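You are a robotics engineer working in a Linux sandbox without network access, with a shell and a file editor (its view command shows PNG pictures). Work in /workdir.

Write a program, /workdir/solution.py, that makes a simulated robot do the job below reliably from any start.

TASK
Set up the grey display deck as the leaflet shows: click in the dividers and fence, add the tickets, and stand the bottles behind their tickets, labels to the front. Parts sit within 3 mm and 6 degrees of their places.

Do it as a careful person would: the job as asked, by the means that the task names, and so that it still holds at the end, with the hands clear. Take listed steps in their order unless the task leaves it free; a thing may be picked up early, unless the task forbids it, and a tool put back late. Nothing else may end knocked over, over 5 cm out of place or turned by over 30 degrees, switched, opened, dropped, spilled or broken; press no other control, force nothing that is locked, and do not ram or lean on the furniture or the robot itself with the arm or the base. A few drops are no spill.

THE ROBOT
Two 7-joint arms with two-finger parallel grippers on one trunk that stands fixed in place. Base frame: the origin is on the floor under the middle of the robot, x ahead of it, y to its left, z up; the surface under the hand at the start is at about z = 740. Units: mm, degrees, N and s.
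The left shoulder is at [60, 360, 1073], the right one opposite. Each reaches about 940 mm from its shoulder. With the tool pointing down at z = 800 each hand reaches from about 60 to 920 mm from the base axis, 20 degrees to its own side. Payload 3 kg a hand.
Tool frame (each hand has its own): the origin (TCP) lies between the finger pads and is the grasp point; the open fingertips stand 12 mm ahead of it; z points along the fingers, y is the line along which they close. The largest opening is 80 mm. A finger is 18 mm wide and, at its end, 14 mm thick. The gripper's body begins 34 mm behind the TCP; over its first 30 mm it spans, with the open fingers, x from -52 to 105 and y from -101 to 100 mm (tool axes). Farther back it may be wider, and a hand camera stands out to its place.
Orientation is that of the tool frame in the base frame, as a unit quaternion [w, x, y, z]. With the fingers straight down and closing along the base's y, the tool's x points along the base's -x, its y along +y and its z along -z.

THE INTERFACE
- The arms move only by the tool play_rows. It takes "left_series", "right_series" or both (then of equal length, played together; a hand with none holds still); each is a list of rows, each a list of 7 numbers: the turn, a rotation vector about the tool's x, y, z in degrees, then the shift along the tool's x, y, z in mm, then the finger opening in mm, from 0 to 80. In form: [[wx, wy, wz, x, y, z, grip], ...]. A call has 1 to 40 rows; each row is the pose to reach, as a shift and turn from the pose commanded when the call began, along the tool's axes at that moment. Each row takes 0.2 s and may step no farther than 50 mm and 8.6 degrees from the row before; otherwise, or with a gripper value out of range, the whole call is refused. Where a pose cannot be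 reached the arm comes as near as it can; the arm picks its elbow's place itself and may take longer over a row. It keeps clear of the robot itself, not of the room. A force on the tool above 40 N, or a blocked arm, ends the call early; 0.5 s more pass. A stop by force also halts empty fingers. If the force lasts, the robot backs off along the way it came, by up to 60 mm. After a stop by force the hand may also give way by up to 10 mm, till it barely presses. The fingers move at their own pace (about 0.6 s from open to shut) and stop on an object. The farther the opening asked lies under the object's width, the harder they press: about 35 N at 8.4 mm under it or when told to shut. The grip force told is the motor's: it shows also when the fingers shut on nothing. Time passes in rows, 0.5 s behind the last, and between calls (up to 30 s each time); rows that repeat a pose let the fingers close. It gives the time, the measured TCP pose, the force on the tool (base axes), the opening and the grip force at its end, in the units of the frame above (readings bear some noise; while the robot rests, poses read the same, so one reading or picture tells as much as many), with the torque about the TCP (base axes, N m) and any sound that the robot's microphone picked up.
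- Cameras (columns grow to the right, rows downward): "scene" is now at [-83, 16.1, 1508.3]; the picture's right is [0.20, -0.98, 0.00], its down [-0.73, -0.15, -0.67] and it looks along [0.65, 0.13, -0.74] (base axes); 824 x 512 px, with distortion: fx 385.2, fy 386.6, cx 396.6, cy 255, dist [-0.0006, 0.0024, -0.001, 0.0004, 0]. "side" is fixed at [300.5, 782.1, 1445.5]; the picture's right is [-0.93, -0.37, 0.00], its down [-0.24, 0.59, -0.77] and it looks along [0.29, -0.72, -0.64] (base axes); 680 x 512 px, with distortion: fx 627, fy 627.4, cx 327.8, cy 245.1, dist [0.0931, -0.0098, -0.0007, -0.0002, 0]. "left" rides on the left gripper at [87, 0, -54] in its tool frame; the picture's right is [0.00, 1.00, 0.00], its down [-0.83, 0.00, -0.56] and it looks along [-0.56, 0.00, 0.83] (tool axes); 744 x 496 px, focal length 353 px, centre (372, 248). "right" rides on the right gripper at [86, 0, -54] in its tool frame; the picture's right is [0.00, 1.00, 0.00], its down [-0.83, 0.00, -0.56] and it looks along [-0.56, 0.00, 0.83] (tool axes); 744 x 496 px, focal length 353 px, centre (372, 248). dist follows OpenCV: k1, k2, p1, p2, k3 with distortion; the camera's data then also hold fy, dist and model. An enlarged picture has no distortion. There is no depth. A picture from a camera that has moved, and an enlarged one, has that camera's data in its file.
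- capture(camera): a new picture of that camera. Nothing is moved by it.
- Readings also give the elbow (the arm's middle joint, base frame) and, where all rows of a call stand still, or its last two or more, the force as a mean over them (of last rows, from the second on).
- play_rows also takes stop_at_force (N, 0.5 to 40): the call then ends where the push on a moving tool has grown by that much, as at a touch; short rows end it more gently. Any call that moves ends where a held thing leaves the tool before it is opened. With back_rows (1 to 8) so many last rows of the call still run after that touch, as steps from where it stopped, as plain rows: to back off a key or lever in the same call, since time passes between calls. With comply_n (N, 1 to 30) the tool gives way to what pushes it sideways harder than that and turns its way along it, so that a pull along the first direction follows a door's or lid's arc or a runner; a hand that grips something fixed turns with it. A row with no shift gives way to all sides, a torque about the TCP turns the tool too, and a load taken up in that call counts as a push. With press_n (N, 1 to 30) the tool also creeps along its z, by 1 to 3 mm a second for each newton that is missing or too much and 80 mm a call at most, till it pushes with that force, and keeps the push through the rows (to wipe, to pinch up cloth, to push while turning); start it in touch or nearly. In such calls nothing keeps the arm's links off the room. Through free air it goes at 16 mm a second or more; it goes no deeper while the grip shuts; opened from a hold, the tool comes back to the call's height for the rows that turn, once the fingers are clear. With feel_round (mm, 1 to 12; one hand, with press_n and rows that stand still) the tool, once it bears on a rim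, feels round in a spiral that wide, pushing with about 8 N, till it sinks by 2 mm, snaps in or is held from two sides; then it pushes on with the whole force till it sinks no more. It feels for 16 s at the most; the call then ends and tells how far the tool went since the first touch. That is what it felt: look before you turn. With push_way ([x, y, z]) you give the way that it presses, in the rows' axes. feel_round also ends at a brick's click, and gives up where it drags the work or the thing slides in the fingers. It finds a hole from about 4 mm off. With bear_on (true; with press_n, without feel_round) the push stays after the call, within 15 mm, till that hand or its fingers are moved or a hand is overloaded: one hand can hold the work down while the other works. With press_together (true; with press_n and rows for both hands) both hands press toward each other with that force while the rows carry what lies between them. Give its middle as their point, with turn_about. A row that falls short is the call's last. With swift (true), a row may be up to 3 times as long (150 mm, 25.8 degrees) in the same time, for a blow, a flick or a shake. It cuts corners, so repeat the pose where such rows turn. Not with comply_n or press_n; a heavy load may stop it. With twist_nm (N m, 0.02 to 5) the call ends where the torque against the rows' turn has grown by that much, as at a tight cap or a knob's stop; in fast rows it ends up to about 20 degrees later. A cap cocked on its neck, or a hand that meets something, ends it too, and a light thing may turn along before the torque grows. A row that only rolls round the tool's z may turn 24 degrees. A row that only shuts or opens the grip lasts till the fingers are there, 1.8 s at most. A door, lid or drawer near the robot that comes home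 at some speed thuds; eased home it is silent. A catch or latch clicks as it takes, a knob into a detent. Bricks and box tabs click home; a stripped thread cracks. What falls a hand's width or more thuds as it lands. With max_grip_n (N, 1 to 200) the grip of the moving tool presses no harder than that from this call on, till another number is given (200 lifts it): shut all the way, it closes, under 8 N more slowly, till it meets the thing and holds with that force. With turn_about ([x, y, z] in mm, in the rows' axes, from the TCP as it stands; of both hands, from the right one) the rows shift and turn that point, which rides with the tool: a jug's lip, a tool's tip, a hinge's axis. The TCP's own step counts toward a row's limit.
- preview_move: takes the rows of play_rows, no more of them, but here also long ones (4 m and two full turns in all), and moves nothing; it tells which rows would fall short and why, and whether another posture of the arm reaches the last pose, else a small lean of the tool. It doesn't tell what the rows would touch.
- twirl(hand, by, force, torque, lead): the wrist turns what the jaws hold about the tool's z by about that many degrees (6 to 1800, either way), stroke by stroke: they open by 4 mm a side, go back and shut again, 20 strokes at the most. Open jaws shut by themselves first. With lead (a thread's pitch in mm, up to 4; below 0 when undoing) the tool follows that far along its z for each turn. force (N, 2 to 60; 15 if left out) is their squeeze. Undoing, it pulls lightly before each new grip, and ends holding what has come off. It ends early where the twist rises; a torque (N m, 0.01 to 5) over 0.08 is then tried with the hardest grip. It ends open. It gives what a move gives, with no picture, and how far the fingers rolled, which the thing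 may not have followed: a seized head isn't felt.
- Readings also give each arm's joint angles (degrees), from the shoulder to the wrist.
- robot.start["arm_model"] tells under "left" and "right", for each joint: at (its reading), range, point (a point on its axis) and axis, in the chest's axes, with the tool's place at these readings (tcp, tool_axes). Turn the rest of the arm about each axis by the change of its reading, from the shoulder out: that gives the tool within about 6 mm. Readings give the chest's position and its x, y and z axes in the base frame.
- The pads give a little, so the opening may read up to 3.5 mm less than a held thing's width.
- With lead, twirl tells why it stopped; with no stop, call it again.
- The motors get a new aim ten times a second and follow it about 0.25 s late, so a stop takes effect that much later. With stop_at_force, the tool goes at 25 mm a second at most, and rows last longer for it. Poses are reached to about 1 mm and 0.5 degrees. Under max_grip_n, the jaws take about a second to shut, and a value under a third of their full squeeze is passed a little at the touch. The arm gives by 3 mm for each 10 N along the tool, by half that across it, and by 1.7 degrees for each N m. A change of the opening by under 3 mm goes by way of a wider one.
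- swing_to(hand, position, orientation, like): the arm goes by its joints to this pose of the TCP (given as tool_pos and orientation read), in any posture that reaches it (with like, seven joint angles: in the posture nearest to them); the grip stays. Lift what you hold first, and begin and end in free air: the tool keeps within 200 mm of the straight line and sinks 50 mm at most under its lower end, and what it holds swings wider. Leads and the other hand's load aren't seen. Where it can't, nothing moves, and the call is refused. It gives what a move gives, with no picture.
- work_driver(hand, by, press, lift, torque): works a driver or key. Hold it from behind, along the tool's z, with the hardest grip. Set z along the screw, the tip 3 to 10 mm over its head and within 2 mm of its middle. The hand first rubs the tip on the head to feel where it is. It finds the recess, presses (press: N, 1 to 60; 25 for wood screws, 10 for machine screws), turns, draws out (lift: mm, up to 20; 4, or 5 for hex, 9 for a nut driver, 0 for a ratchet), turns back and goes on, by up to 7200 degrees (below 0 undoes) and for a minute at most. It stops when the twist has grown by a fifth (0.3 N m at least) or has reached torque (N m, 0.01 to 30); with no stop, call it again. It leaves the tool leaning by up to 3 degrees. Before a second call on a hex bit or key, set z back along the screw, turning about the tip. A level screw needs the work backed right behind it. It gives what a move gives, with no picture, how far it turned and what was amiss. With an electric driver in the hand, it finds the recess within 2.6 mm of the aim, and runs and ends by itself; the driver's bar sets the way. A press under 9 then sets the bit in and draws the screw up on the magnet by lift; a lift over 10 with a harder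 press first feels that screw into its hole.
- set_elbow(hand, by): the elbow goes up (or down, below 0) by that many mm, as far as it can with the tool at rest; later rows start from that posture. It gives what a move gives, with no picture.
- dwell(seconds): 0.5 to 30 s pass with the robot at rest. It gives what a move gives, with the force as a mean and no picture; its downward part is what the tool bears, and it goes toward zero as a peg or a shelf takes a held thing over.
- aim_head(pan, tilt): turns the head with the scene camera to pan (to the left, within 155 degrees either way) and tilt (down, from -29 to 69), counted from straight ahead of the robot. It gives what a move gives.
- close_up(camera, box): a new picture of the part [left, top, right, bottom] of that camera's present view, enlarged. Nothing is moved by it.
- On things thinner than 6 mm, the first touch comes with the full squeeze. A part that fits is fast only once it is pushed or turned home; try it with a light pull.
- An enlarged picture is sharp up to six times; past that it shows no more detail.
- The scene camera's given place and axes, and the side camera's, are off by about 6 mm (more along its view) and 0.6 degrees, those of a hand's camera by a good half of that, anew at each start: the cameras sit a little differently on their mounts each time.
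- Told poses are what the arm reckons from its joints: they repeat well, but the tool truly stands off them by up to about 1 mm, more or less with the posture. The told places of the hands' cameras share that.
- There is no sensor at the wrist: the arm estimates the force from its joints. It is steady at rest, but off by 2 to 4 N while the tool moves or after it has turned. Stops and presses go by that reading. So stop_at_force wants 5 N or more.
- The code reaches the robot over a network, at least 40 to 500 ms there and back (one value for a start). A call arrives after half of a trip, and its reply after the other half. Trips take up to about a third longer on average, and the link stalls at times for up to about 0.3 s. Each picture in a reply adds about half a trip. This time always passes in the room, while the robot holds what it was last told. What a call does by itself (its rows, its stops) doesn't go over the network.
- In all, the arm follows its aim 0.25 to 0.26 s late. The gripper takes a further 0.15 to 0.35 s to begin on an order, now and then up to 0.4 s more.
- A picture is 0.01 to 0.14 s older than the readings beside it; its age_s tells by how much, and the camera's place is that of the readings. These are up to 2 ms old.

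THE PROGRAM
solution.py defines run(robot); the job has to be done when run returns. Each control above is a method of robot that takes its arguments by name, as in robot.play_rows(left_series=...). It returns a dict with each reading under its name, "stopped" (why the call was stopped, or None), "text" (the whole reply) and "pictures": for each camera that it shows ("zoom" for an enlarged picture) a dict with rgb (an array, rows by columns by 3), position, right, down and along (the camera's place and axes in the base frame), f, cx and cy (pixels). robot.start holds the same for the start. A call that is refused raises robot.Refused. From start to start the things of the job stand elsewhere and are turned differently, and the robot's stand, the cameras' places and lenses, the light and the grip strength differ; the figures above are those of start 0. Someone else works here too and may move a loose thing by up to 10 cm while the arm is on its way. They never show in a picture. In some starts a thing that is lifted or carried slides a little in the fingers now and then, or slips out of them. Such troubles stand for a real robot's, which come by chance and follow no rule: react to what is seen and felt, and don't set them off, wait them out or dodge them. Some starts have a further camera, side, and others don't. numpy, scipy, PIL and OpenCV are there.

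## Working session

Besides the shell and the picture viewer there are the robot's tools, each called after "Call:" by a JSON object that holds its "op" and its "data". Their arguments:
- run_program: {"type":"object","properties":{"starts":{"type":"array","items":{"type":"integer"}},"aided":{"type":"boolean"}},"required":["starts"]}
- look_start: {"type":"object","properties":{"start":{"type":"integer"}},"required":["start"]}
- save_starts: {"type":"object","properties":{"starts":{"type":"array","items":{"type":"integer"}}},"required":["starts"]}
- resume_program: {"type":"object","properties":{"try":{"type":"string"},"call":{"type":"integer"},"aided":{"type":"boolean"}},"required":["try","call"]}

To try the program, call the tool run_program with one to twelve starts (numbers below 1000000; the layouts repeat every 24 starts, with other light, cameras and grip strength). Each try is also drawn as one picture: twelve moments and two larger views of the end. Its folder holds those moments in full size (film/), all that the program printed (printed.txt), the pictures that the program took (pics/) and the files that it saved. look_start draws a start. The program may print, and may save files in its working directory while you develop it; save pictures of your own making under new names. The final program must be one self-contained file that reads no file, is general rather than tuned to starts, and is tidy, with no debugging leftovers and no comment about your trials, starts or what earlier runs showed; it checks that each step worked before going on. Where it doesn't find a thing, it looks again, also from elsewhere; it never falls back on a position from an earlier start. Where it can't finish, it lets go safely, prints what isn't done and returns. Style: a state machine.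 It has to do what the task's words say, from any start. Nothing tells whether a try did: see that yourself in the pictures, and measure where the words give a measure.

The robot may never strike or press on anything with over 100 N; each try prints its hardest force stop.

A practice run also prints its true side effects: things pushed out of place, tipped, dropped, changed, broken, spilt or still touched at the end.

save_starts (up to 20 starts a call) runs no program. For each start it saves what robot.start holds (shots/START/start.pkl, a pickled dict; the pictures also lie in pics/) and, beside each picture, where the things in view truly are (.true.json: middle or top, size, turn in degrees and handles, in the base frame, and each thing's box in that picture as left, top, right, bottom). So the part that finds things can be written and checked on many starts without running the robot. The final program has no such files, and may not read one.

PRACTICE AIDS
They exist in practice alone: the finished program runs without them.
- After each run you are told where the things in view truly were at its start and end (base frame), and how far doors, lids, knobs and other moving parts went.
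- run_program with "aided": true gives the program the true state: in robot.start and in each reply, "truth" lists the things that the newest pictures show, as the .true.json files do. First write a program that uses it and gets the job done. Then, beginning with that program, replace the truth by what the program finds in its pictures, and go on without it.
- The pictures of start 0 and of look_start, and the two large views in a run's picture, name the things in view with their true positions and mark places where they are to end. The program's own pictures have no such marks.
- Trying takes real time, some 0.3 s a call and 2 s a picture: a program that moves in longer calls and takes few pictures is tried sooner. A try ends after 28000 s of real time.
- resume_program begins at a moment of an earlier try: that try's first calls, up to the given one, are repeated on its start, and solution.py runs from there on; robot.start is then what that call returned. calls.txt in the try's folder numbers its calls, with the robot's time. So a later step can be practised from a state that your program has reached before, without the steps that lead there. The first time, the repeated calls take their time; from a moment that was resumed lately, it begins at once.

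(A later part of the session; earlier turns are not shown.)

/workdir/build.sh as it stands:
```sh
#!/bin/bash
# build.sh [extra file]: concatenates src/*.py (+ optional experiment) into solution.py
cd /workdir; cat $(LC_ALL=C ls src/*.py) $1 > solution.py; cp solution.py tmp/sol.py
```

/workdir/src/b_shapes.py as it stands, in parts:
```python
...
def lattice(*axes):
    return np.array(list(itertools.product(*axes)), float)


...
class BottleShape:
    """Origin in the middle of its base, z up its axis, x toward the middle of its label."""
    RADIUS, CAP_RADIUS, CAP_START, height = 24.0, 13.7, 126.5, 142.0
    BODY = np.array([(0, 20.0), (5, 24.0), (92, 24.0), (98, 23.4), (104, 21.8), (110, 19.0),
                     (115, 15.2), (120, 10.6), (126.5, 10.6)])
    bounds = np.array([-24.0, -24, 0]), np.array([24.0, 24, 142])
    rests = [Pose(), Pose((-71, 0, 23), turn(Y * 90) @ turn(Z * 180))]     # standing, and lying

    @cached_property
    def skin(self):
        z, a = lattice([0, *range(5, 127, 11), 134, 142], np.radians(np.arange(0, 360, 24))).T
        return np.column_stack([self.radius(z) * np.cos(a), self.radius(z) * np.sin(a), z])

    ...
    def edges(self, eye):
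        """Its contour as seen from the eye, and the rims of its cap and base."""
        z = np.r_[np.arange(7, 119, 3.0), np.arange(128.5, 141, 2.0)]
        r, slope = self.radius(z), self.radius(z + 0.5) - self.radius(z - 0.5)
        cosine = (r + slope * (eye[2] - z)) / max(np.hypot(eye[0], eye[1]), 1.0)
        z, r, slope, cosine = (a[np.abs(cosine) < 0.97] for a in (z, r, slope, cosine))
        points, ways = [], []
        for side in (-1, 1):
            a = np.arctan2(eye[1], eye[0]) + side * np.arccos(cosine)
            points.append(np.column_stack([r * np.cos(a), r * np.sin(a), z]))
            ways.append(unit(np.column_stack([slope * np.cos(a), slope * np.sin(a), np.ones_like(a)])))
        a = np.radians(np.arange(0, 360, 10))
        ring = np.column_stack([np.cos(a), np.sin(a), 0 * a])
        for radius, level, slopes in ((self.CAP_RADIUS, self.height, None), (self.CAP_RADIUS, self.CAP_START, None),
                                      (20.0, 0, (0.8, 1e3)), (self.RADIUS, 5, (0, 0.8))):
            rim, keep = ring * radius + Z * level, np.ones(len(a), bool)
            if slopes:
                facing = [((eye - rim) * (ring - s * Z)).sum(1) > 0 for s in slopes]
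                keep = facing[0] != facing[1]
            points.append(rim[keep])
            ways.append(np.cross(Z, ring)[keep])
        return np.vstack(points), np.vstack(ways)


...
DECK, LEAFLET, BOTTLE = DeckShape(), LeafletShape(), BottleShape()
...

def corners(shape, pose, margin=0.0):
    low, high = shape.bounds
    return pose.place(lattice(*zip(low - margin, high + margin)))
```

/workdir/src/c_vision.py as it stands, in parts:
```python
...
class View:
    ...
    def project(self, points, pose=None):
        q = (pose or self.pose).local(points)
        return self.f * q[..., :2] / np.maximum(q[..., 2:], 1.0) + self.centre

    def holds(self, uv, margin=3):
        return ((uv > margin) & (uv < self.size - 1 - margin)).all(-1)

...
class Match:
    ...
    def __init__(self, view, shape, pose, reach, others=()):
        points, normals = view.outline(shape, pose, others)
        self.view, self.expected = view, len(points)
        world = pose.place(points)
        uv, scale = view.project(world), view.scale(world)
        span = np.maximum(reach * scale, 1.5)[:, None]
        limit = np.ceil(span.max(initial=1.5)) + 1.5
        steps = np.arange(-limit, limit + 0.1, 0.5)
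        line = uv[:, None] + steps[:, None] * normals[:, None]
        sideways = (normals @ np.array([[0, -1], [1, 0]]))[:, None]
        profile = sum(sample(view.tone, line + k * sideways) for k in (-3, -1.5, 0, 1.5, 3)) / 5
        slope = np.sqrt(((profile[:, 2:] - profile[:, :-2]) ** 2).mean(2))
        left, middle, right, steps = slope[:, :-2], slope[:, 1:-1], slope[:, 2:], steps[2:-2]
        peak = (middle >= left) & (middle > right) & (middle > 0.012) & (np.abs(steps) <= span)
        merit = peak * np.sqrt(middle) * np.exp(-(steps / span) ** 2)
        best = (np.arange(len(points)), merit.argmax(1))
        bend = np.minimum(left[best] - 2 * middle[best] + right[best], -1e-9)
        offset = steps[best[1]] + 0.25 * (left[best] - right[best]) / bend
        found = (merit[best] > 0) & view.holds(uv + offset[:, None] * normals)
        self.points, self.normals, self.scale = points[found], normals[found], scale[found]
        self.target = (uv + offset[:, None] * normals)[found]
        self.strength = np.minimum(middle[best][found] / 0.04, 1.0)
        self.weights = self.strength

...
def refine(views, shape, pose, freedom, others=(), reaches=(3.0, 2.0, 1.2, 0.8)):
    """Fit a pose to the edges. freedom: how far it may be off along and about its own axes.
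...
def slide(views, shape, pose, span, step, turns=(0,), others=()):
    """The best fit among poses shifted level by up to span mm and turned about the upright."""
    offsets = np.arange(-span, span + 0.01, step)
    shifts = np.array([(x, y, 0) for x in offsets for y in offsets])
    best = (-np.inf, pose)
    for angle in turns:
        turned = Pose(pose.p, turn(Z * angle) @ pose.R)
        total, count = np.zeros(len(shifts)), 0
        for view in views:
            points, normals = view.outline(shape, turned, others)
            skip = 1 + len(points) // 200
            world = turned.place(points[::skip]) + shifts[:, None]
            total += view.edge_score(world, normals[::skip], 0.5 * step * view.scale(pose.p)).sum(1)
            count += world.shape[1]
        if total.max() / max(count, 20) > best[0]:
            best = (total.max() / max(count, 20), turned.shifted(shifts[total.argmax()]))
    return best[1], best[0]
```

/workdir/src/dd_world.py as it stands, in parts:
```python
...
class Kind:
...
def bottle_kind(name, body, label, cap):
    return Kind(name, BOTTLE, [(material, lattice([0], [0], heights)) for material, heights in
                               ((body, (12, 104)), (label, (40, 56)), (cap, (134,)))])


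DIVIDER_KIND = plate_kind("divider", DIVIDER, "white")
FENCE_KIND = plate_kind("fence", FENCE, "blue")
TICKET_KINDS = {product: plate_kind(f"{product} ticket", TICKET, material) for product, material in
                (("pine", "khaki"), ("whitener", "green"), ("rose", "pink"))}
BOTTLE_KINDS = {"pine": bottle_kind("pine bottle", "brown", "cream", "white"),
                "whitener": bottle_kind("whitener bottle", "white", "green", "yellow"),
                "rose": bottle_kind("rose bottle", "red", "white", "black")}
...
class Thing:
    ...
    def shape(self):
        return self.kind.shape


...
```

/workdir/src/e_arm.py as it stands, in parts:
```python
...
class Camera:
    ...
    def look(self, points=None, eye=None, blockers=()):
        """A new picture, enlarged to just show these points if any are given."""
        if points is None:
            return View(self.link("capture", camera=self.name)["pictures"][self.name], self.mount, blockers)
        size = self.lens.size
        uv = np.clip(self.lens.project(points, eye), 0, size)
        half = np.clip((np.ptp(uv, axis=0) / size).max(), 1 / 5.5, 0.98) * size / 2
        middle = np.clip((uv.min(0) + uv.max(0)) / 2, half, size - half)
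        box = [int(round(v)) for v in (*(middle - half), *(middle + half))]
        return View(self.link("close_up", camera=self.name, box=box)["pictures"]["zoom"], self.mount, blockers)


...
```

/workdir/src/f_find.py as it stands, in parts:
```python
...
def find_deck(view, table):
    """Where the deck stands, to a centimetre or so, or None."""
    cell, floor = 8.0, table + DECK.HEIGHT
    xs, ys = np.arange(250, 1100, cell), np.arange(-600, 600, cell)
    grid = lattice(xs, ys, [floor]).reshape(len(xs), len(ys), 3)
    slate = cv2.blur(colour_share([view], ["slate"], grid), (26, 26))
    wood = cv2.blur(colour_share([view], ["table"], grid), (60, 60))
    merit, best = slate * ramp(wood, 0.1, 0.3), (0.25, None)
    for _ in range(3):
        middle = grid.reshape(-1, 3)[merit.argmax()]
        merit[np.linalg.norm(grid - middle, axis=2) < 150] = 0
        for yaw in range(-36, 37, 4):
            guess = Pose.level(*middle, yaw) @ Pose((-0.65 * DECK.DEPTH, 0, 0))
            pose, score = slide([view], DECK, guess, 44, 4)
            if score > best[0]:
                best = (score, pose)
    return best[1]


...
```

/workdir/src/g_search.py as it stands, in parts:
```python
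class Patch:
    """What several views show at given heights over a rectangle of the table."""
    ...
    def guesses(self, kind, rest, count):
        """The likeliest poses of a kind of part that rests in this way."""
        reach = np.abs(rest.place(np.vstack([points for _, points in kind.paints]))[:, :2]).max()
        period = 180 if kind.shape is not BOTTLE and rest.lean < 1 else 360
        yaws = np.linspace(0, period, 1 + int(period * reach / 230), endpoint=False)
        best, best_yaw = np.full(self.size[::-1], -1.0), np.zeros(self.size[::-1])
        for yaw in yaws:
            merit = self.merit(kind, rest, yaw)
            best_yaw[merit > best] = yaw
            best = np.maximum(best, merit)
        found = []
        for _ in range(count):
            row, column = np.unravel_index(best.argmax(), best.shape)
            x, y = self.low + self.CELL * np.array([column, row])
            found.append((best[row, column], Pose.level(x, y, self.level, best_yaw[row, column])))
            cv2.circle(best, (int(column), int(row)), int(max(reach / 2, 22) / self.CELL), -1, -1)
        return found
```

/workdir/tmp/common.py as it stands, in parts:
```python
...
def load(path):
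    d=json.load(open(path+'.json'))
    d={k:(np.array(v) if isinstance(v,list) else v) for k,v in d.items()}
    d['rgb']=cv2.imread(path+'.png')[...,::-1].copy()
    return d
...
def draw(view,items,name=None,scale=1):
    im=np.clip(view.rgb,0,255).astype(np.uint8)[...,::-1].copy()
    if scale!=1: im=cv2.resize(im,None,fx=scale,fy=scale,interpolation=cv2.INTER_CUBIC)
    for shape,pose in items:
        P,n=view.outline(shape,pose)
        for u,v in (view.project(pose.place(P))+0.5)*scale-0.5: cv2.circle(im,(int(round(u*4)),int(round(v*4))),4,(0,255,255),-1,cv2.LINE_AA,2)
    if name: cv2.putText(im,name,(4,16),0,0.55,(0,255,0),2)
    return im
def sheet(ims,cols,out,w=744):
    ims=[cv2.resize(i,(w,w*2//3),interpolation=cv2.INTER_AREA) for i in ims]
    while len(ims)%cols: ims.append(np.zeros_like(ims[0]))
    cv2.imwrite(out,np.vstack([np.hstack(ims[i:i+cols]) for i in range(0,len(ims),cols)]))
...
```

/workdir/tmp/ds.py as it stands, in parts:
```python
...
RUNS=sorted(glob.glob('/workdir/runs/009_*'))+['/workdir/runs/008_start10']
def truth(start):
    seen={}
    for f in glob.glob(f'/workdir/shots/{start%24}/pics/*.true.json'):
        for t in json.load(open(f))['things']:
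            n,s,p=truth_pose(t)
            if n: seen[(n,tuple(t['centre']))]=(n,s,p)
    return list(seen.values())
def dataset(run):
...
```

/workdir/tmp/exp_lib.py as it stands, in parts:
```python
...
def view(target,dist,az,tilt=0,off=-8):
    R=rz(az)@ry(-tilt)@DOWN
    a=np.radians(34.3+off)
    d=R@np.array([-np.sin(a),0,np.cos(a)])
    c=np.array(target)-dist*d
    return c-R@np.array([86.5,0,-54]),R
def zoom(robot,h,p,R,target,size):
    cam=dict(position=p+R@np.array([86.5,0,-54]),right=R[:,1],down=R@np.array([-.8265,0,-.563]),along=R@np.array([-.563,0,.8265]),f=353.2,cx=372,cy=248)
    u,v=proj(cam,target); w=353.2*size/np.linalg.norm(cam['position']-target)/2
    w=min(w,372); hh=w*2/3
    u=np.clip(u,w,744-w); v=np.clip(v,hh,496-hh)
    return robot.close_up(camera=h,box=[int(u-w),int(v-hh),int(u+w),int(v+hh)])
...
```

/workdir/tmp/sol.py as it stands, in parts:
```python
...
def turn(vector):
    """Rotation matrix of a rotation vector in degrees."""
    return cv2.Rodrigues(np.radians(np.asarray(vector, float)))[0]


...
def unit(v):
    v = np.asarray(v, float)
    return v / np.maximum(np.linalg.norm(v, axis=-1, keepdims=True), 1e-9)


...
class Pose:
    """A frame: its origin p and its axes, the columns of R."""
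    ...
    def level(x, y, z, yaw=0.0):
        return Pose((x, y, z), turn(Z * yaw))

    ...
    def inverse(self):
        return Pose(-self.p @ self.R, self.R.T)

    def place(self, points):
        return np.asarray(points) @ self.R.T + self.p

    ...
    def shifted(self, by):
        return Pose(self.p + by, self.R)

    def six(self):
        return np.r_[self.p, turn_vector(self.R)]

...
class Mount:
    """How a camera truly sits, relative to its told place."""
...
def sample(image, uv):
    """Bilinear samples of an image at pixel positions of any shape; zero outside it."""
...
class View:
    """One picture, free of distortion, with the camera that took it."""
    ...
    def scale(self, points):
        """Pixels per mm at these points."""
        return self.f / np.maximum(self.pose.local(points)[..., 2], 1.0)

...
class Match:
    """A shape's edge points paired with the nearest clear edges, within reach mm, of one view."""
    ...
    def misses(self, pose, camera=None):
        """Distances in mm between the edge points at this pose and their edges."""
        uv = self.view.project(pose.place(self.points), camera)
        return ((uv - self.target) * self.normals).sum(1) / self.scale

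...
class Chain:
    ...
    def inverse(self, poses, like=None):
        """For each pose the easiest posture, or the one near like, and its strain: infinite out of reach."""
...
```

```bash
cd /workdir && python3 - <<'E'
p='/workdir/src/dd_world.py'
s=open(p).read()
s=s.replace('''    return Kind(name, BOTTLE, [(material, lattice([0], [0], heights)) for material, heights in
                               ((body, (12, 104)), (label, (40, 56)), (cap, (134,)))])''','''    def rings(radius, *heights):
        return np.array([radius * way + Z * z for z in heights for way in (X, Y, -X, -Y)])
    return Kind(name, BOTTLE, [(body, rings(18, 10, 96)), (label, rings(12, 50)), (cap, rings(8, 135))])''')
open(p,'w').write(s)
p='/workdir/src/g_search.py'
s=open(p).read()
s=s.replace('''        period = 180 if kind.shape is not BOTTLE and rest.lean < 1 else 360
''','''        period = 360 if rest.lean > 1 else 0 if kind.shape is BOTTLE else 180
''')
s+='''def settle(views, shape, pose, others, span=6.0, turns=(-3, 0, 3)):
    """Fit the pose of a resting part, and tell what share of its edges the views bear out."""
    views = [view for view in views if view.holds(view.project(middle(shape, pose)), 0)]
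    if not views:
        return pose, 0.0
    pose = slide(views, shape, pose, span, 1.5, turns, others)[0]
    freedom = np.abs(np.array([[4, 4, 0.5], [0, 0, 3]]) @ pose.R).ravel()
    return refine(views, shape, pose, np.where(freedom > 0.3, freedom, 0), others)


'''
open(p,'w').write(s)
p='/workdir/src/b_shapes.py'
s=open(p).read()
s=s.replace('''def corners(shape''','''def middle(shape, pose):
    return pose.place(np.mean(shape.bounds, axis=0))


def corners(shape''')
open(p,'w').write(s)
p='/workdir/src/c_vision.py'
s=open(p).read()
s=s.replace('''        turned = Pose(pose.p, turn(Z * angle) @ pose.R)
''','''        turned = Pose(pose.p, turn(Z * angle) @ pose.R)
        turned = turned.shifted(middle(shape, pose) - middle(shape, turned))
''')
s=s.replace("left, middle, right, steps = ","left, centre, right, steps = ").replace("peak = (middle >= left) & (middle > right) & (middle > 0.012)","peak = (centre >= left) & (centre > right) & (centre > 0.012)").replace("np.sqrt(middle) *","np.sqrt(centre) *").replace("2 * middle[best]","2 * centre[best]").replace("np.minimum(middle[best][found]","np.minimum(centre[best][found]")
open(p,'w').write(s)
p='/workdir/src/e_arm.py'
s=open(p).read()
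s=s.replace("middle = np.clip((uv.min(0)","centre = np.clip((uv.min(0)").replace("(*(middle - half), *(middle + half))","(*(centre - half), *(centre + half))")
open(p,'w').write(s)
p='/workdir/src/f_find.py'
s=open(p).read()
s=s.replace("middle = grid","centre = grid").replace("grid - middle","grid - centre").replace("Pose.level(*middle, yaw)","Pose.level(*centre, yaw)")
open(p,'w').write(s)
E
cat > tmp/t_search.py <<'E'
from ds import *
import time
from multiprocessing import Pool
cv2.setNumThreads(1)
kinds={k.name:k for k in [DIVIDER_KIND,FENCE_KIND,*TICKET_KINDS.values(),*BOTTLE_KINDS.values()]}
def one(run):
    deck,views,tr=dataset(run); vs=views['zoom']+views['left']+views['right']
    t0=time.time(); fixed=[(DECK,deck),(LEAFLET,deck@Pose((231,0,-18)))]
    patch=Patch(vs,740,deck.p[:2]+(-240,-480),deck.p[:2]+(380,520),fixed)
    out=[]
    for name,k in kinds.items():
        for rest in k.shape.rests:
            g=patch.guesses(k,rest,3); line=[]
            for m,p in g:
                if m<0.2: continue
                p,share=settle(vs,k.shape,p@rest,fixed)
                d=min(np.linalg.norm(middle(k.shape,q)-middle(k.shape,p)) for n,s,q in tr if n==name)
                line.append('%d/%d%s'%(100*m,100*share,'*%d'%d if d<15 else ''))
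            out.append(name[:3]+name.split()[-1][0]+':'+','.join(line))
    print(run[-2:],'%.0fs'%(time.time()-t0),' '.join(out),flush=True)
Pool(2).map(one,RUNS[::2]+RUNS[-3:-2])
E
./build.sh; cd tmp; time OMP_NUM_THREADS=1 python3 t_search.py
```

```text
33 70s divd:74/83*2,69/71*1,50/50 fenf:91/69*1,58/55,57/49 pint:72/73*1,32/49,30/44 whit:75/67*1,33/42,28/43*13 rost:76/67*0,38/52*12,25/42 pinb:27/19,26/22,20/24 pinb:109/64*2,109/59*1,74/30 whib: whib:166/63*2,144/67*1,42/29 rosb:86/65*0,21/30*8 rosb:94/65*1,44/31,29/37
27 71s divd:79/63*0,71/59*0,54/42 fenf:70/64*0,49/49,42/55 pint:64/66*1,34/46,27/44*13 whit:78/74*0,30/38,30/48 rost:77/66*0,34/44*14,29/50 pinb:25/17,24/14,23/19 pinb:113/48*1,102/52*1,61/24 whib: whib:160/56*1,130/58*0,39/37 rosb:46/56*0,21/21,20/31*11 rosb:97/55*2,28/39,27/35
46 76s divd:67/82*1,55/83*1,48/56 fenf:64/71*1,48/60,43/51 pint:62/79*1,29/46,25/51 whit:67/73*0,30/37,25/43 rost:66/78*1,31/47,25/51 pinb:24/14,21/6 pinb:110/52*2,81/57*2,55/25 whib: whib:157/63*1,91/57*1,40/39 rosb:58/60*2,21/28*11 rosb:64/48*3,36/32
41 77s divd:70/78*0,68/74*1,49/56 fenf:85/77*0,59/62,55/63 pint:66/72*1,34/43,28/47 whit:83/72*1,34/36,30/50 rost:74/76*1,28/47,26/42 pinb:34/14,33/15,32/23 pinb:114/60*1,99/55*2,49/28 whib: whib:155/69*1,128/62*1,39/43 rosb:86/64*1,21/30*9,20/30 rosb:77/58*0,45/52,37/32
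10 70s divd:72/79*0,68/73*0,56/54 fenf:48/67*1,36/50,27/52 pint:53/79*1,26/41,21/52 whit:71/65*1,31/34,29/45 rost:54/70*1,25/38,24/36*14 pinb:23/14,22/8,22/15 pinb:76/57*0,75/24,68/54*1 whib:20/30 whib:152/64*1,60/66*0,47/33 rosb:80/64*1 rosb:105/50*1,34/33,28/40
46 71s divd:67/82*1,55/83*1,48/56 fenf:64/71*1,48/60,43/51 pint:62/79*1,29/46,25/51 whit:67/73*0,30/37,25/43 rost:66/78*1,31/47,25/51 pinb:24/14,21/6 pinb:110/52*2,81/57*2,55/25 whib: whib:157/63*1,91/57*1,40/39 rosb:58/60*2,21/28*11 rosb:64/48*3,36/32
real	3m40.249s
user	7m8.759s
sys	0m2.345s
```

```bash
cd /workdir && ./build.sh && cat > tmp/t_bottle.py <<'E'
from ds import *
tr=truth(0); ims=[]
for f in sorted(glob.glob('/workdir/runs/005_start0/pics/05[1-9]*.json')):
    v=View(load(f[:-5]),Mount()); items=[]
    for n,s,p in tr:
        if s is BOTTLE and v.holds(v.project(middle(s,p)),60):
            q=slide([v],s,p,12,1.5,(-3,0,3))[0]; q,sh=refine([v],s,q,(5,5,5,1,1,0)); items.append((s,q))
            print(f[-14:-5],n,'%.2f px/mm'%v.scale(p.p),'share %.2f'%sh)
    ims.append(draw(v,items,f[-14:-5]))
sheet(ims[:6],2,'m1.png')
E
cd tmp; python3 t_bottle.py
```

```text
/051_zoom rose bottle 2.88 px/mm share 0.83
/054_zoom rose bottle 2.88 px/mm share 0.81
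/056_zoom rose bottle 2.89 px/mm share 0.87
/059_zoom pine bottle 2.69 px/mm share 0.68
/059_zoom pine bottle 2.63 px/mm share 0.77
/059_zoom whitener bottle 2.62 px/mm share 0.81
```

View /workdir/tmp/m1.png

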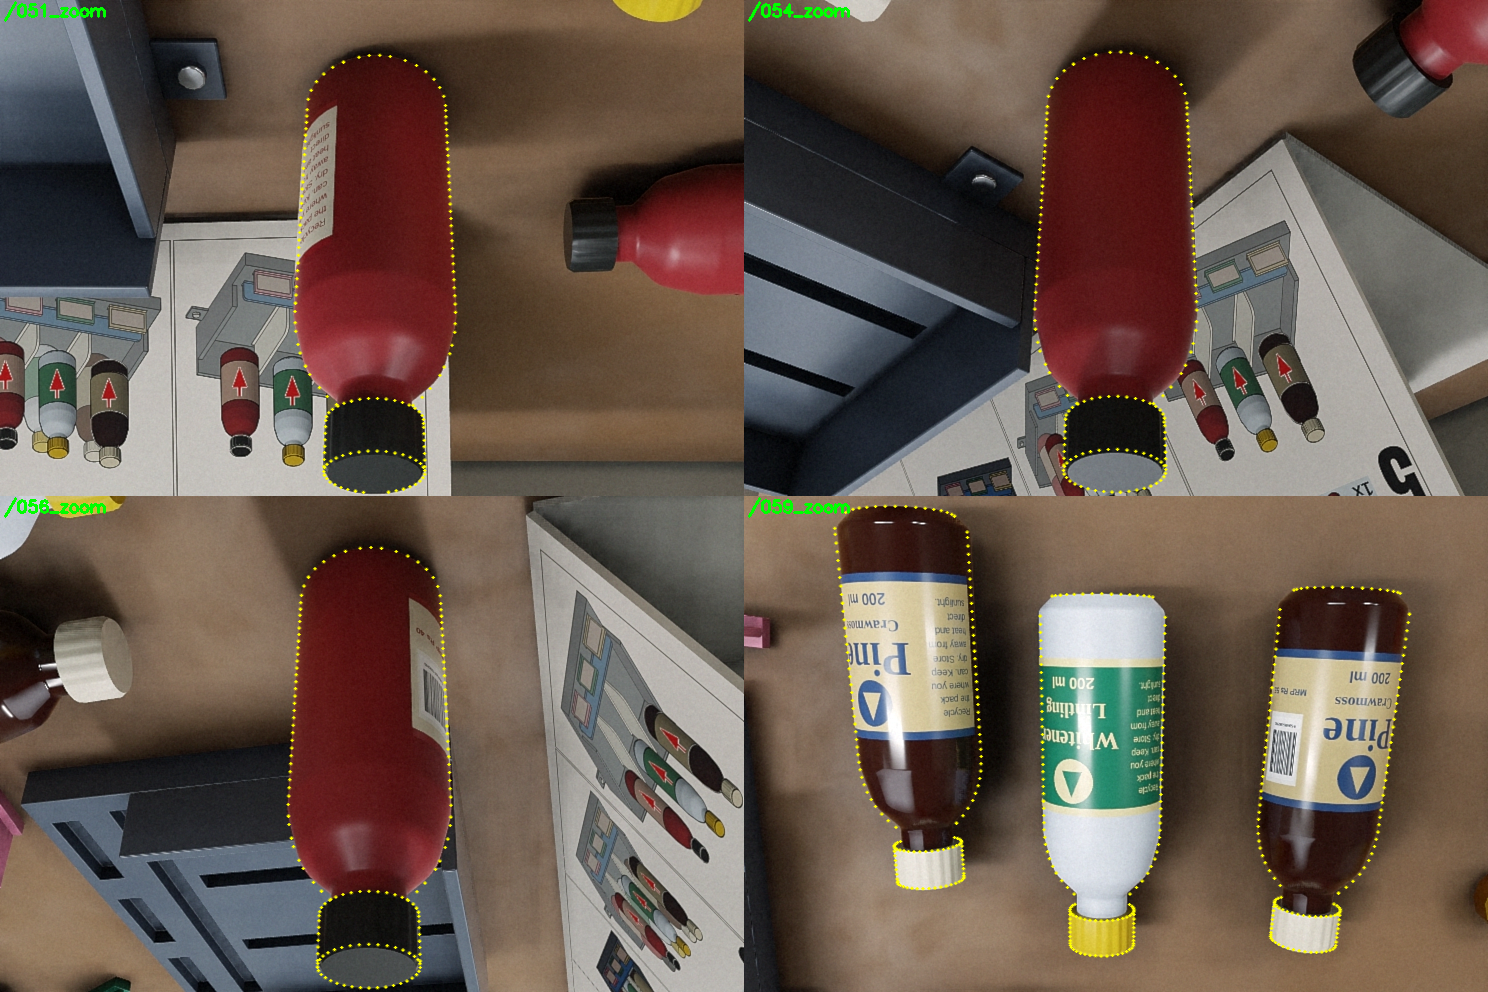

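```bash
cd /workdir && cat > tmp/t_bottle2.py <<'E'
from ds import *
import collections
acc=collections.defaultdict(list); strips=[]
def gather(v,p):
    m=Match(v,BOTTLE,p,2.0); e=m.misses(p)
    out=m.points*(1,1,0); out=unit(out)
    d=v.project(p.place(m.points+out))-v.project(p.place(m.points)); k=(d*m.normals).sum(1)/m.scale
    dz=v.project(p.place(m.points+Z))-v.project(p.place(m.points)); kz=(dz*m.normals).sum(1)/m.scale
    for P,ee,kk,kkz in zip(m.points,e,k,kz):
        if abs(kk)>.75: acc['r',round(P[2],1)].append(-ee/kk)
        if abs(kkz)>.85: acc['z',round(P[2],1)].append(-ee/kkz)
def unwrap(vs,p):
    a,z=np.meshgrid(np.radians(np.arange(-180,180,1.)),np.arange(100,0,-.42))
    n=np.dstack([np.cos(a),np.sin(a),0*a]); W=p.place(n*23.6+Z*z[...,None]); N=n@p.R.T
    best=np.zeros(a.shape); im=np.zeros(a.shape+(3,))
    for v in vs:
        uv=v.project(W); w=(unit(v.pose.p-W)*N).sum(-1)*v.scale(W)*v.holds(uv)
        im[w>best]=sample(v.rgb,uv)[w>best]; best=np.maximum(best,w)
    return im[...,::-1]
for f in sorted(glob.glob('/workdir/runs/005_start0/pics/05[1-9]*zoom.json')):
    v=View(load(f[:-5]),Mount())
    for n,s,p in truth(0):
        if s is BOTTLE and v.holds(v.project(middle(s,p)),60):
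            q=slide([v],s,p,12,1.5,(-3,0,3))[0]; q,sh=refine([v],s,q,(5,5,5,1,1,0)); gather(v,q); strips.append(unwrap([v],q))
for run in RUNS[:9]:
    deck,views,tr=dataset(run)
    for n,s,p in tr:
        if s is BOTTLE:
            for v in views['zoom']:
                if v.holds(v.project(middle(s,p)),60):
                    q,sh=refine([v],s,p,(2,2,2,1,1,0))
                    if run[-2:]=='41' and len(strips)<12: strips.append(unwrap([v],q))
print(' '.join('%s%g:%.1f(%d)'%(*k,np.median(x),len(x)) for k,x in sorted(acc.items()) if len(x)>4))
while len(strips)%4: strips.append(0*strips[0])
cv2.imwrite('m1.png',np.vstack([np.hstack(strips[i:i+4]) for i in range(0,len(strips),4)]).astype(np.uint8))
E
cd tmp; python3 t_bottle2.py
```

```text
r0:-0.0(11) r5:-0.0(43) r7:-0.0(12) r10:0.0(12) r13:-0.0(12) r16:-0.0(12) r19:-0.1(12) r22:-0.0(12) r25:0.1(12) r28:0.1(12) r31:0.1(12) r34:0.1(12) r37:0.1(12) r40:0.1(12) r43:0.1(12) r46:0.1(12) r49:0.0(12) r52:-0.1(12) r55:0.2(12) r58:0.3(12) r61:0.3(12) r64:0.3(12) r67:0.2(12) r70:0.2(12) r73:0.2(12) r76:0.2(12) r79:0.2(12) r82:0.2(12) r85:0.1(12) r88:0.1(12) r91:0.1(12) r94:-0.0(12) r97:-0.4(12) r100:-0.6(12) r103:-0.7(12) r106:-0.2(12) r109:-0.2(12) r112:-0.6(12) r115:-1.2(12) r126.5:-0.2(41) r128.5:-0.0(12) r130.5:0.1(12) r132.5:0.1(12) r134.5:0.1(12) r136.5:0.1(12) r138.5:0.1(12) r140.5:0.0(12) r142:-0.7(47) z0:0.0(46) z126.5:-0.0(59) z142:0.5(64)
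```

View /workdir/tmp/m1.png

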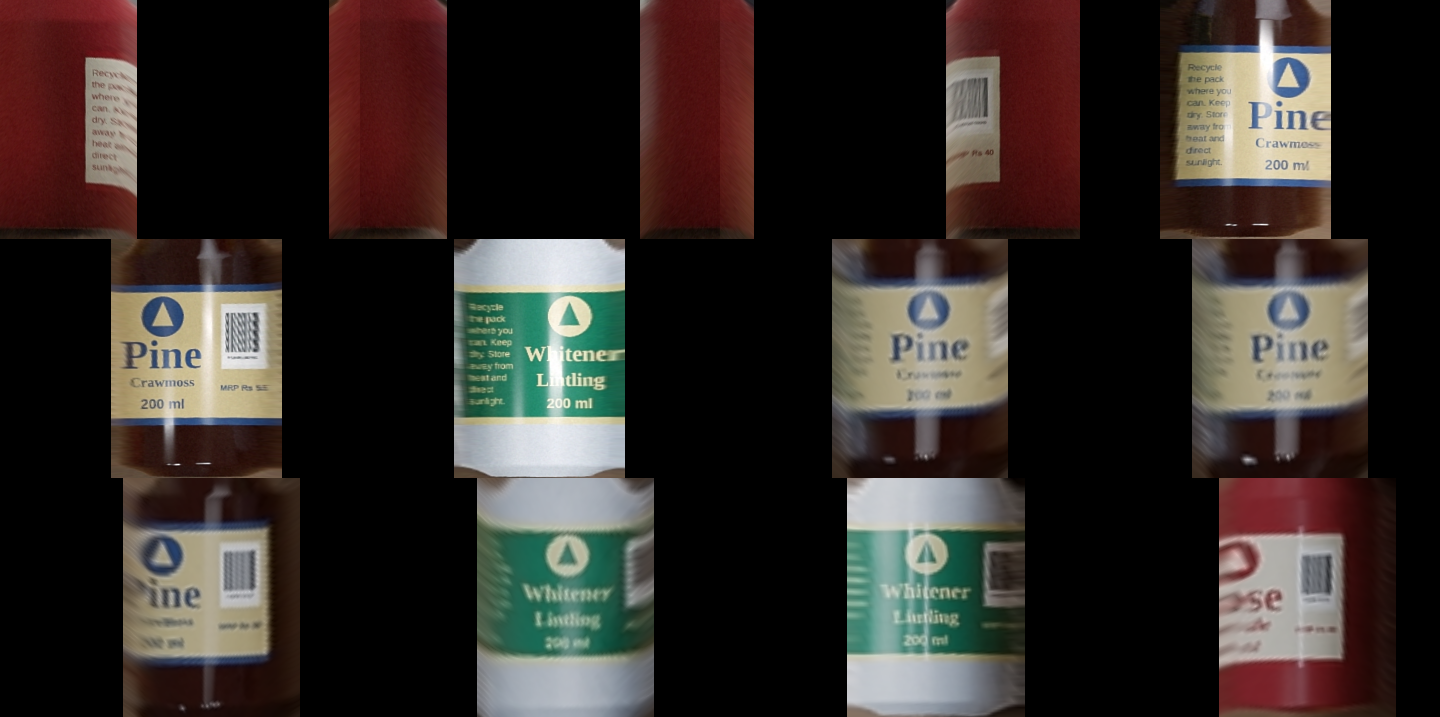

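```bash
cd /workdir && python3 - <<'E'
p='/workdir/src/b_shapes.py'
s=open(p).read()
s=s.replace('''(92, 24.0), (98, 23.4), (104, 21.8), (110, 19.0),
                     (115, 15.2), (120, 10.6), (126.5, 10.6)])''','''(93, 24.1), (100, 22.4), (107, 20.4), (111, 17.7),
                     (115, 14.0), (119, 10.6), (126.5, 10.6)])''')
s=s.replace("((self.CAP_RADIUS, self.height, None),","((self.CAP_RADIUS - 0.5, self.height + 0.3, None),")
open(p,'w').write(s)
p='/workdir/src/f_find.py'
s=open(p).read()
s+='''def find_leaflet(views, deck):
    """The leaflet that stands somewhere behind the deck, or None."""
    guess = deck @ Pose((DECK.DEPTH + 110, 0, -DECK.HEIGHT))
    others = [(DECK, deck)]
    pose = slide(views, LEAFLET, guess, 120, 6, range(-15, 16, 3), others)[0]
    pose = slide(views, LEAFLET, pose, 8, 2, range(-2, 3), others)[0]
    pose, share = refine(views, LEAFLET, pose, (5, 5, 1, 0, 0.5, 2), others)
    return pose if share > 0.25 else None


'''
open(p,'w').write(s)
E
./build.sh; cat > tmp/t_leaf.py <<'E'
from ds import *
ims=[]
for run in RUNS:
    deck,views,tr=dataset(run); vs=views['scene']+views['zoom']+views['left'][1:3]+views['right'][1:3]
    p=find_leaflet(vs,deck); print(run[-2:],(deck.inverse()@p).six().round(1),refine(vs,LEAFLET,p,(1,1,0,0,0,0),[(DECK,deck)])[1])
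    y,z=np.meshgrid(np.arange(-90,-215,-.4),np.arange(160,0,-.4))
    W=(p@LEAFLET.SHEET).place(np.dstack([0*y,y,z]))
    ims.append(sample(views['zoom'][1].rgb,views['zoom'][1].project(W))[...,::-1])
ims.append(0*ims[0])
cv2.imwrite('m1.png',np.vstack([np.hstack(ims[i:i+5]) for i in (0,5)]).astype(np.uint8))
E
cd tmp; time python3 t_leaf.py
```

```text
27 [212.6  -9.8 -16.9   0.    0.1  -1.9] 0.600997506234414
29 [228.5  13.3 -15.9   0.    0.1  -2. ] 0.6906666666666667
33 [232.9 -21.  -16.2   0.    0.3  -2.3] 0.6596858638743456
38 [226.   -1.9 -17.8   0.    0.4  -1.9] 0.7346938775510204
41 [206.9   1.8 -15.    0.   -0.    2.1] 0.7690355329949239
43 [226.5  -2.  -15.7  -0.    0.    4. ] 0.7582697201017812
46 [227.8 -20.5 -15.7   0.   -0.1   1.7] 0.7777777777777778
49 [227.8   6.5 -17.7   0.    0.3  -1. ] 0.6325459317585301
10 [220.3 -26.6 -16.4   0.    0.1   0.2] 0.7297979797979798
real	0m19.946s
user	0m19.915s
sys	0m0.930s
```

View /workdir/tmp/m1.png

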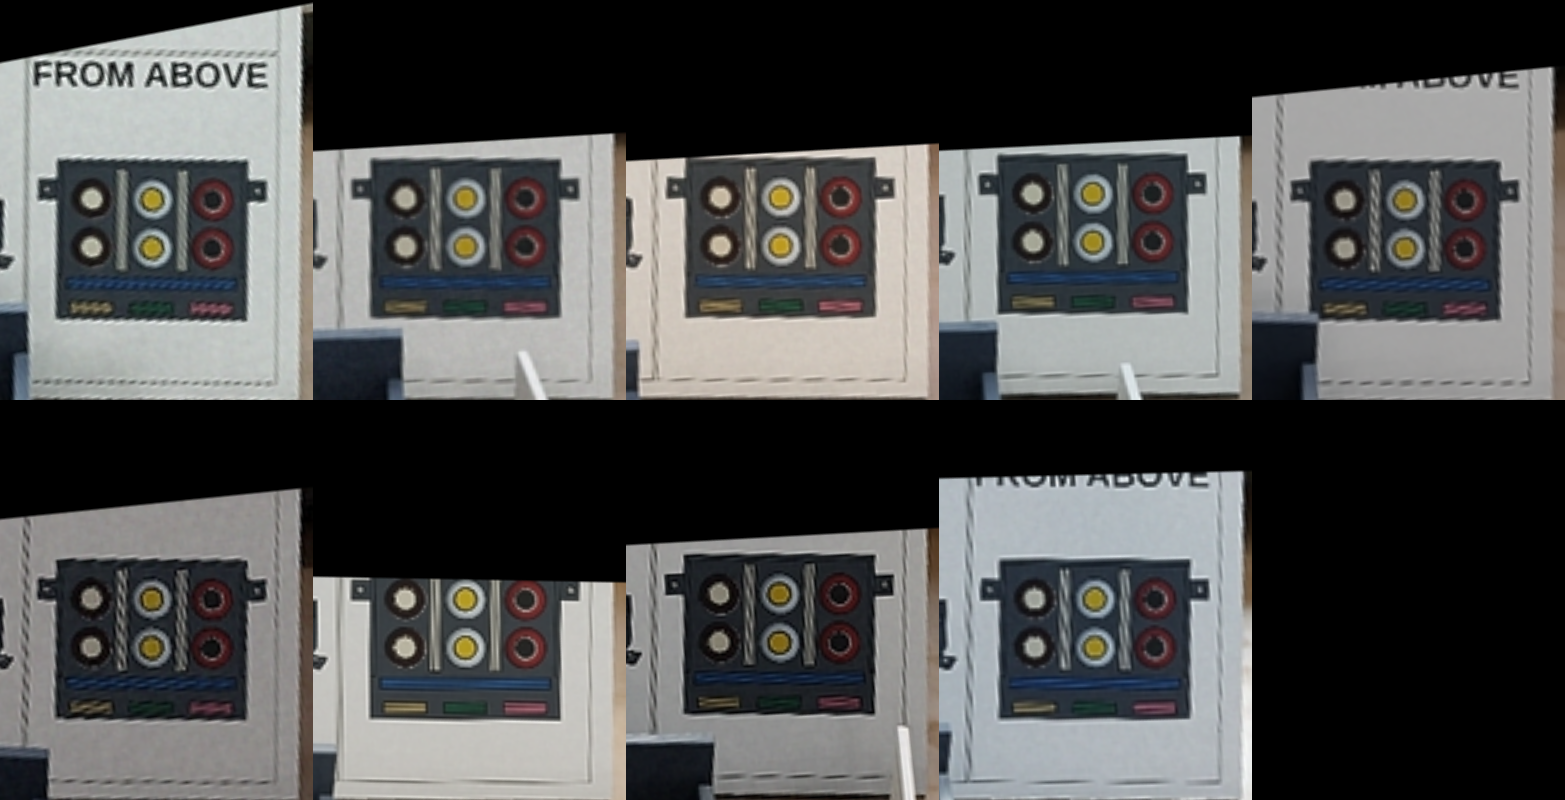

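```bash
cd /workdir && ls runs/005_start0/pics | grep -E '^0(18|19|20|21)' ; cat > tmp/t_plan.py <<'E'
from ds import *
v=View(load(glob.glob('/workdir/runs/005_start0/pics/020*.json')[0][:-5]),Mount())
s=View(load('/workdir/shots/0/pics/000_scene'),Mount())
p=Pose.level(588+231,50,742,3)
y,z=np.meshgrid(np.arange(-70,-235,-.125),np.arange(125,5,-.125))
W=(p@LEAFLET.SHEET).place(np.dstack([0*y,y,z]))
im=sample(v.rgb,v.project(W))[...,::-1].astype(np.uint8); cv2.imwrite('m2.png',im); print(im.shape, v.scale(p.p))
E
cd tmp; python3 t_plan.py
```

```text
020_zoom.json
020_zoom.png
(960, 1320, 3) 5.872890530338523
```

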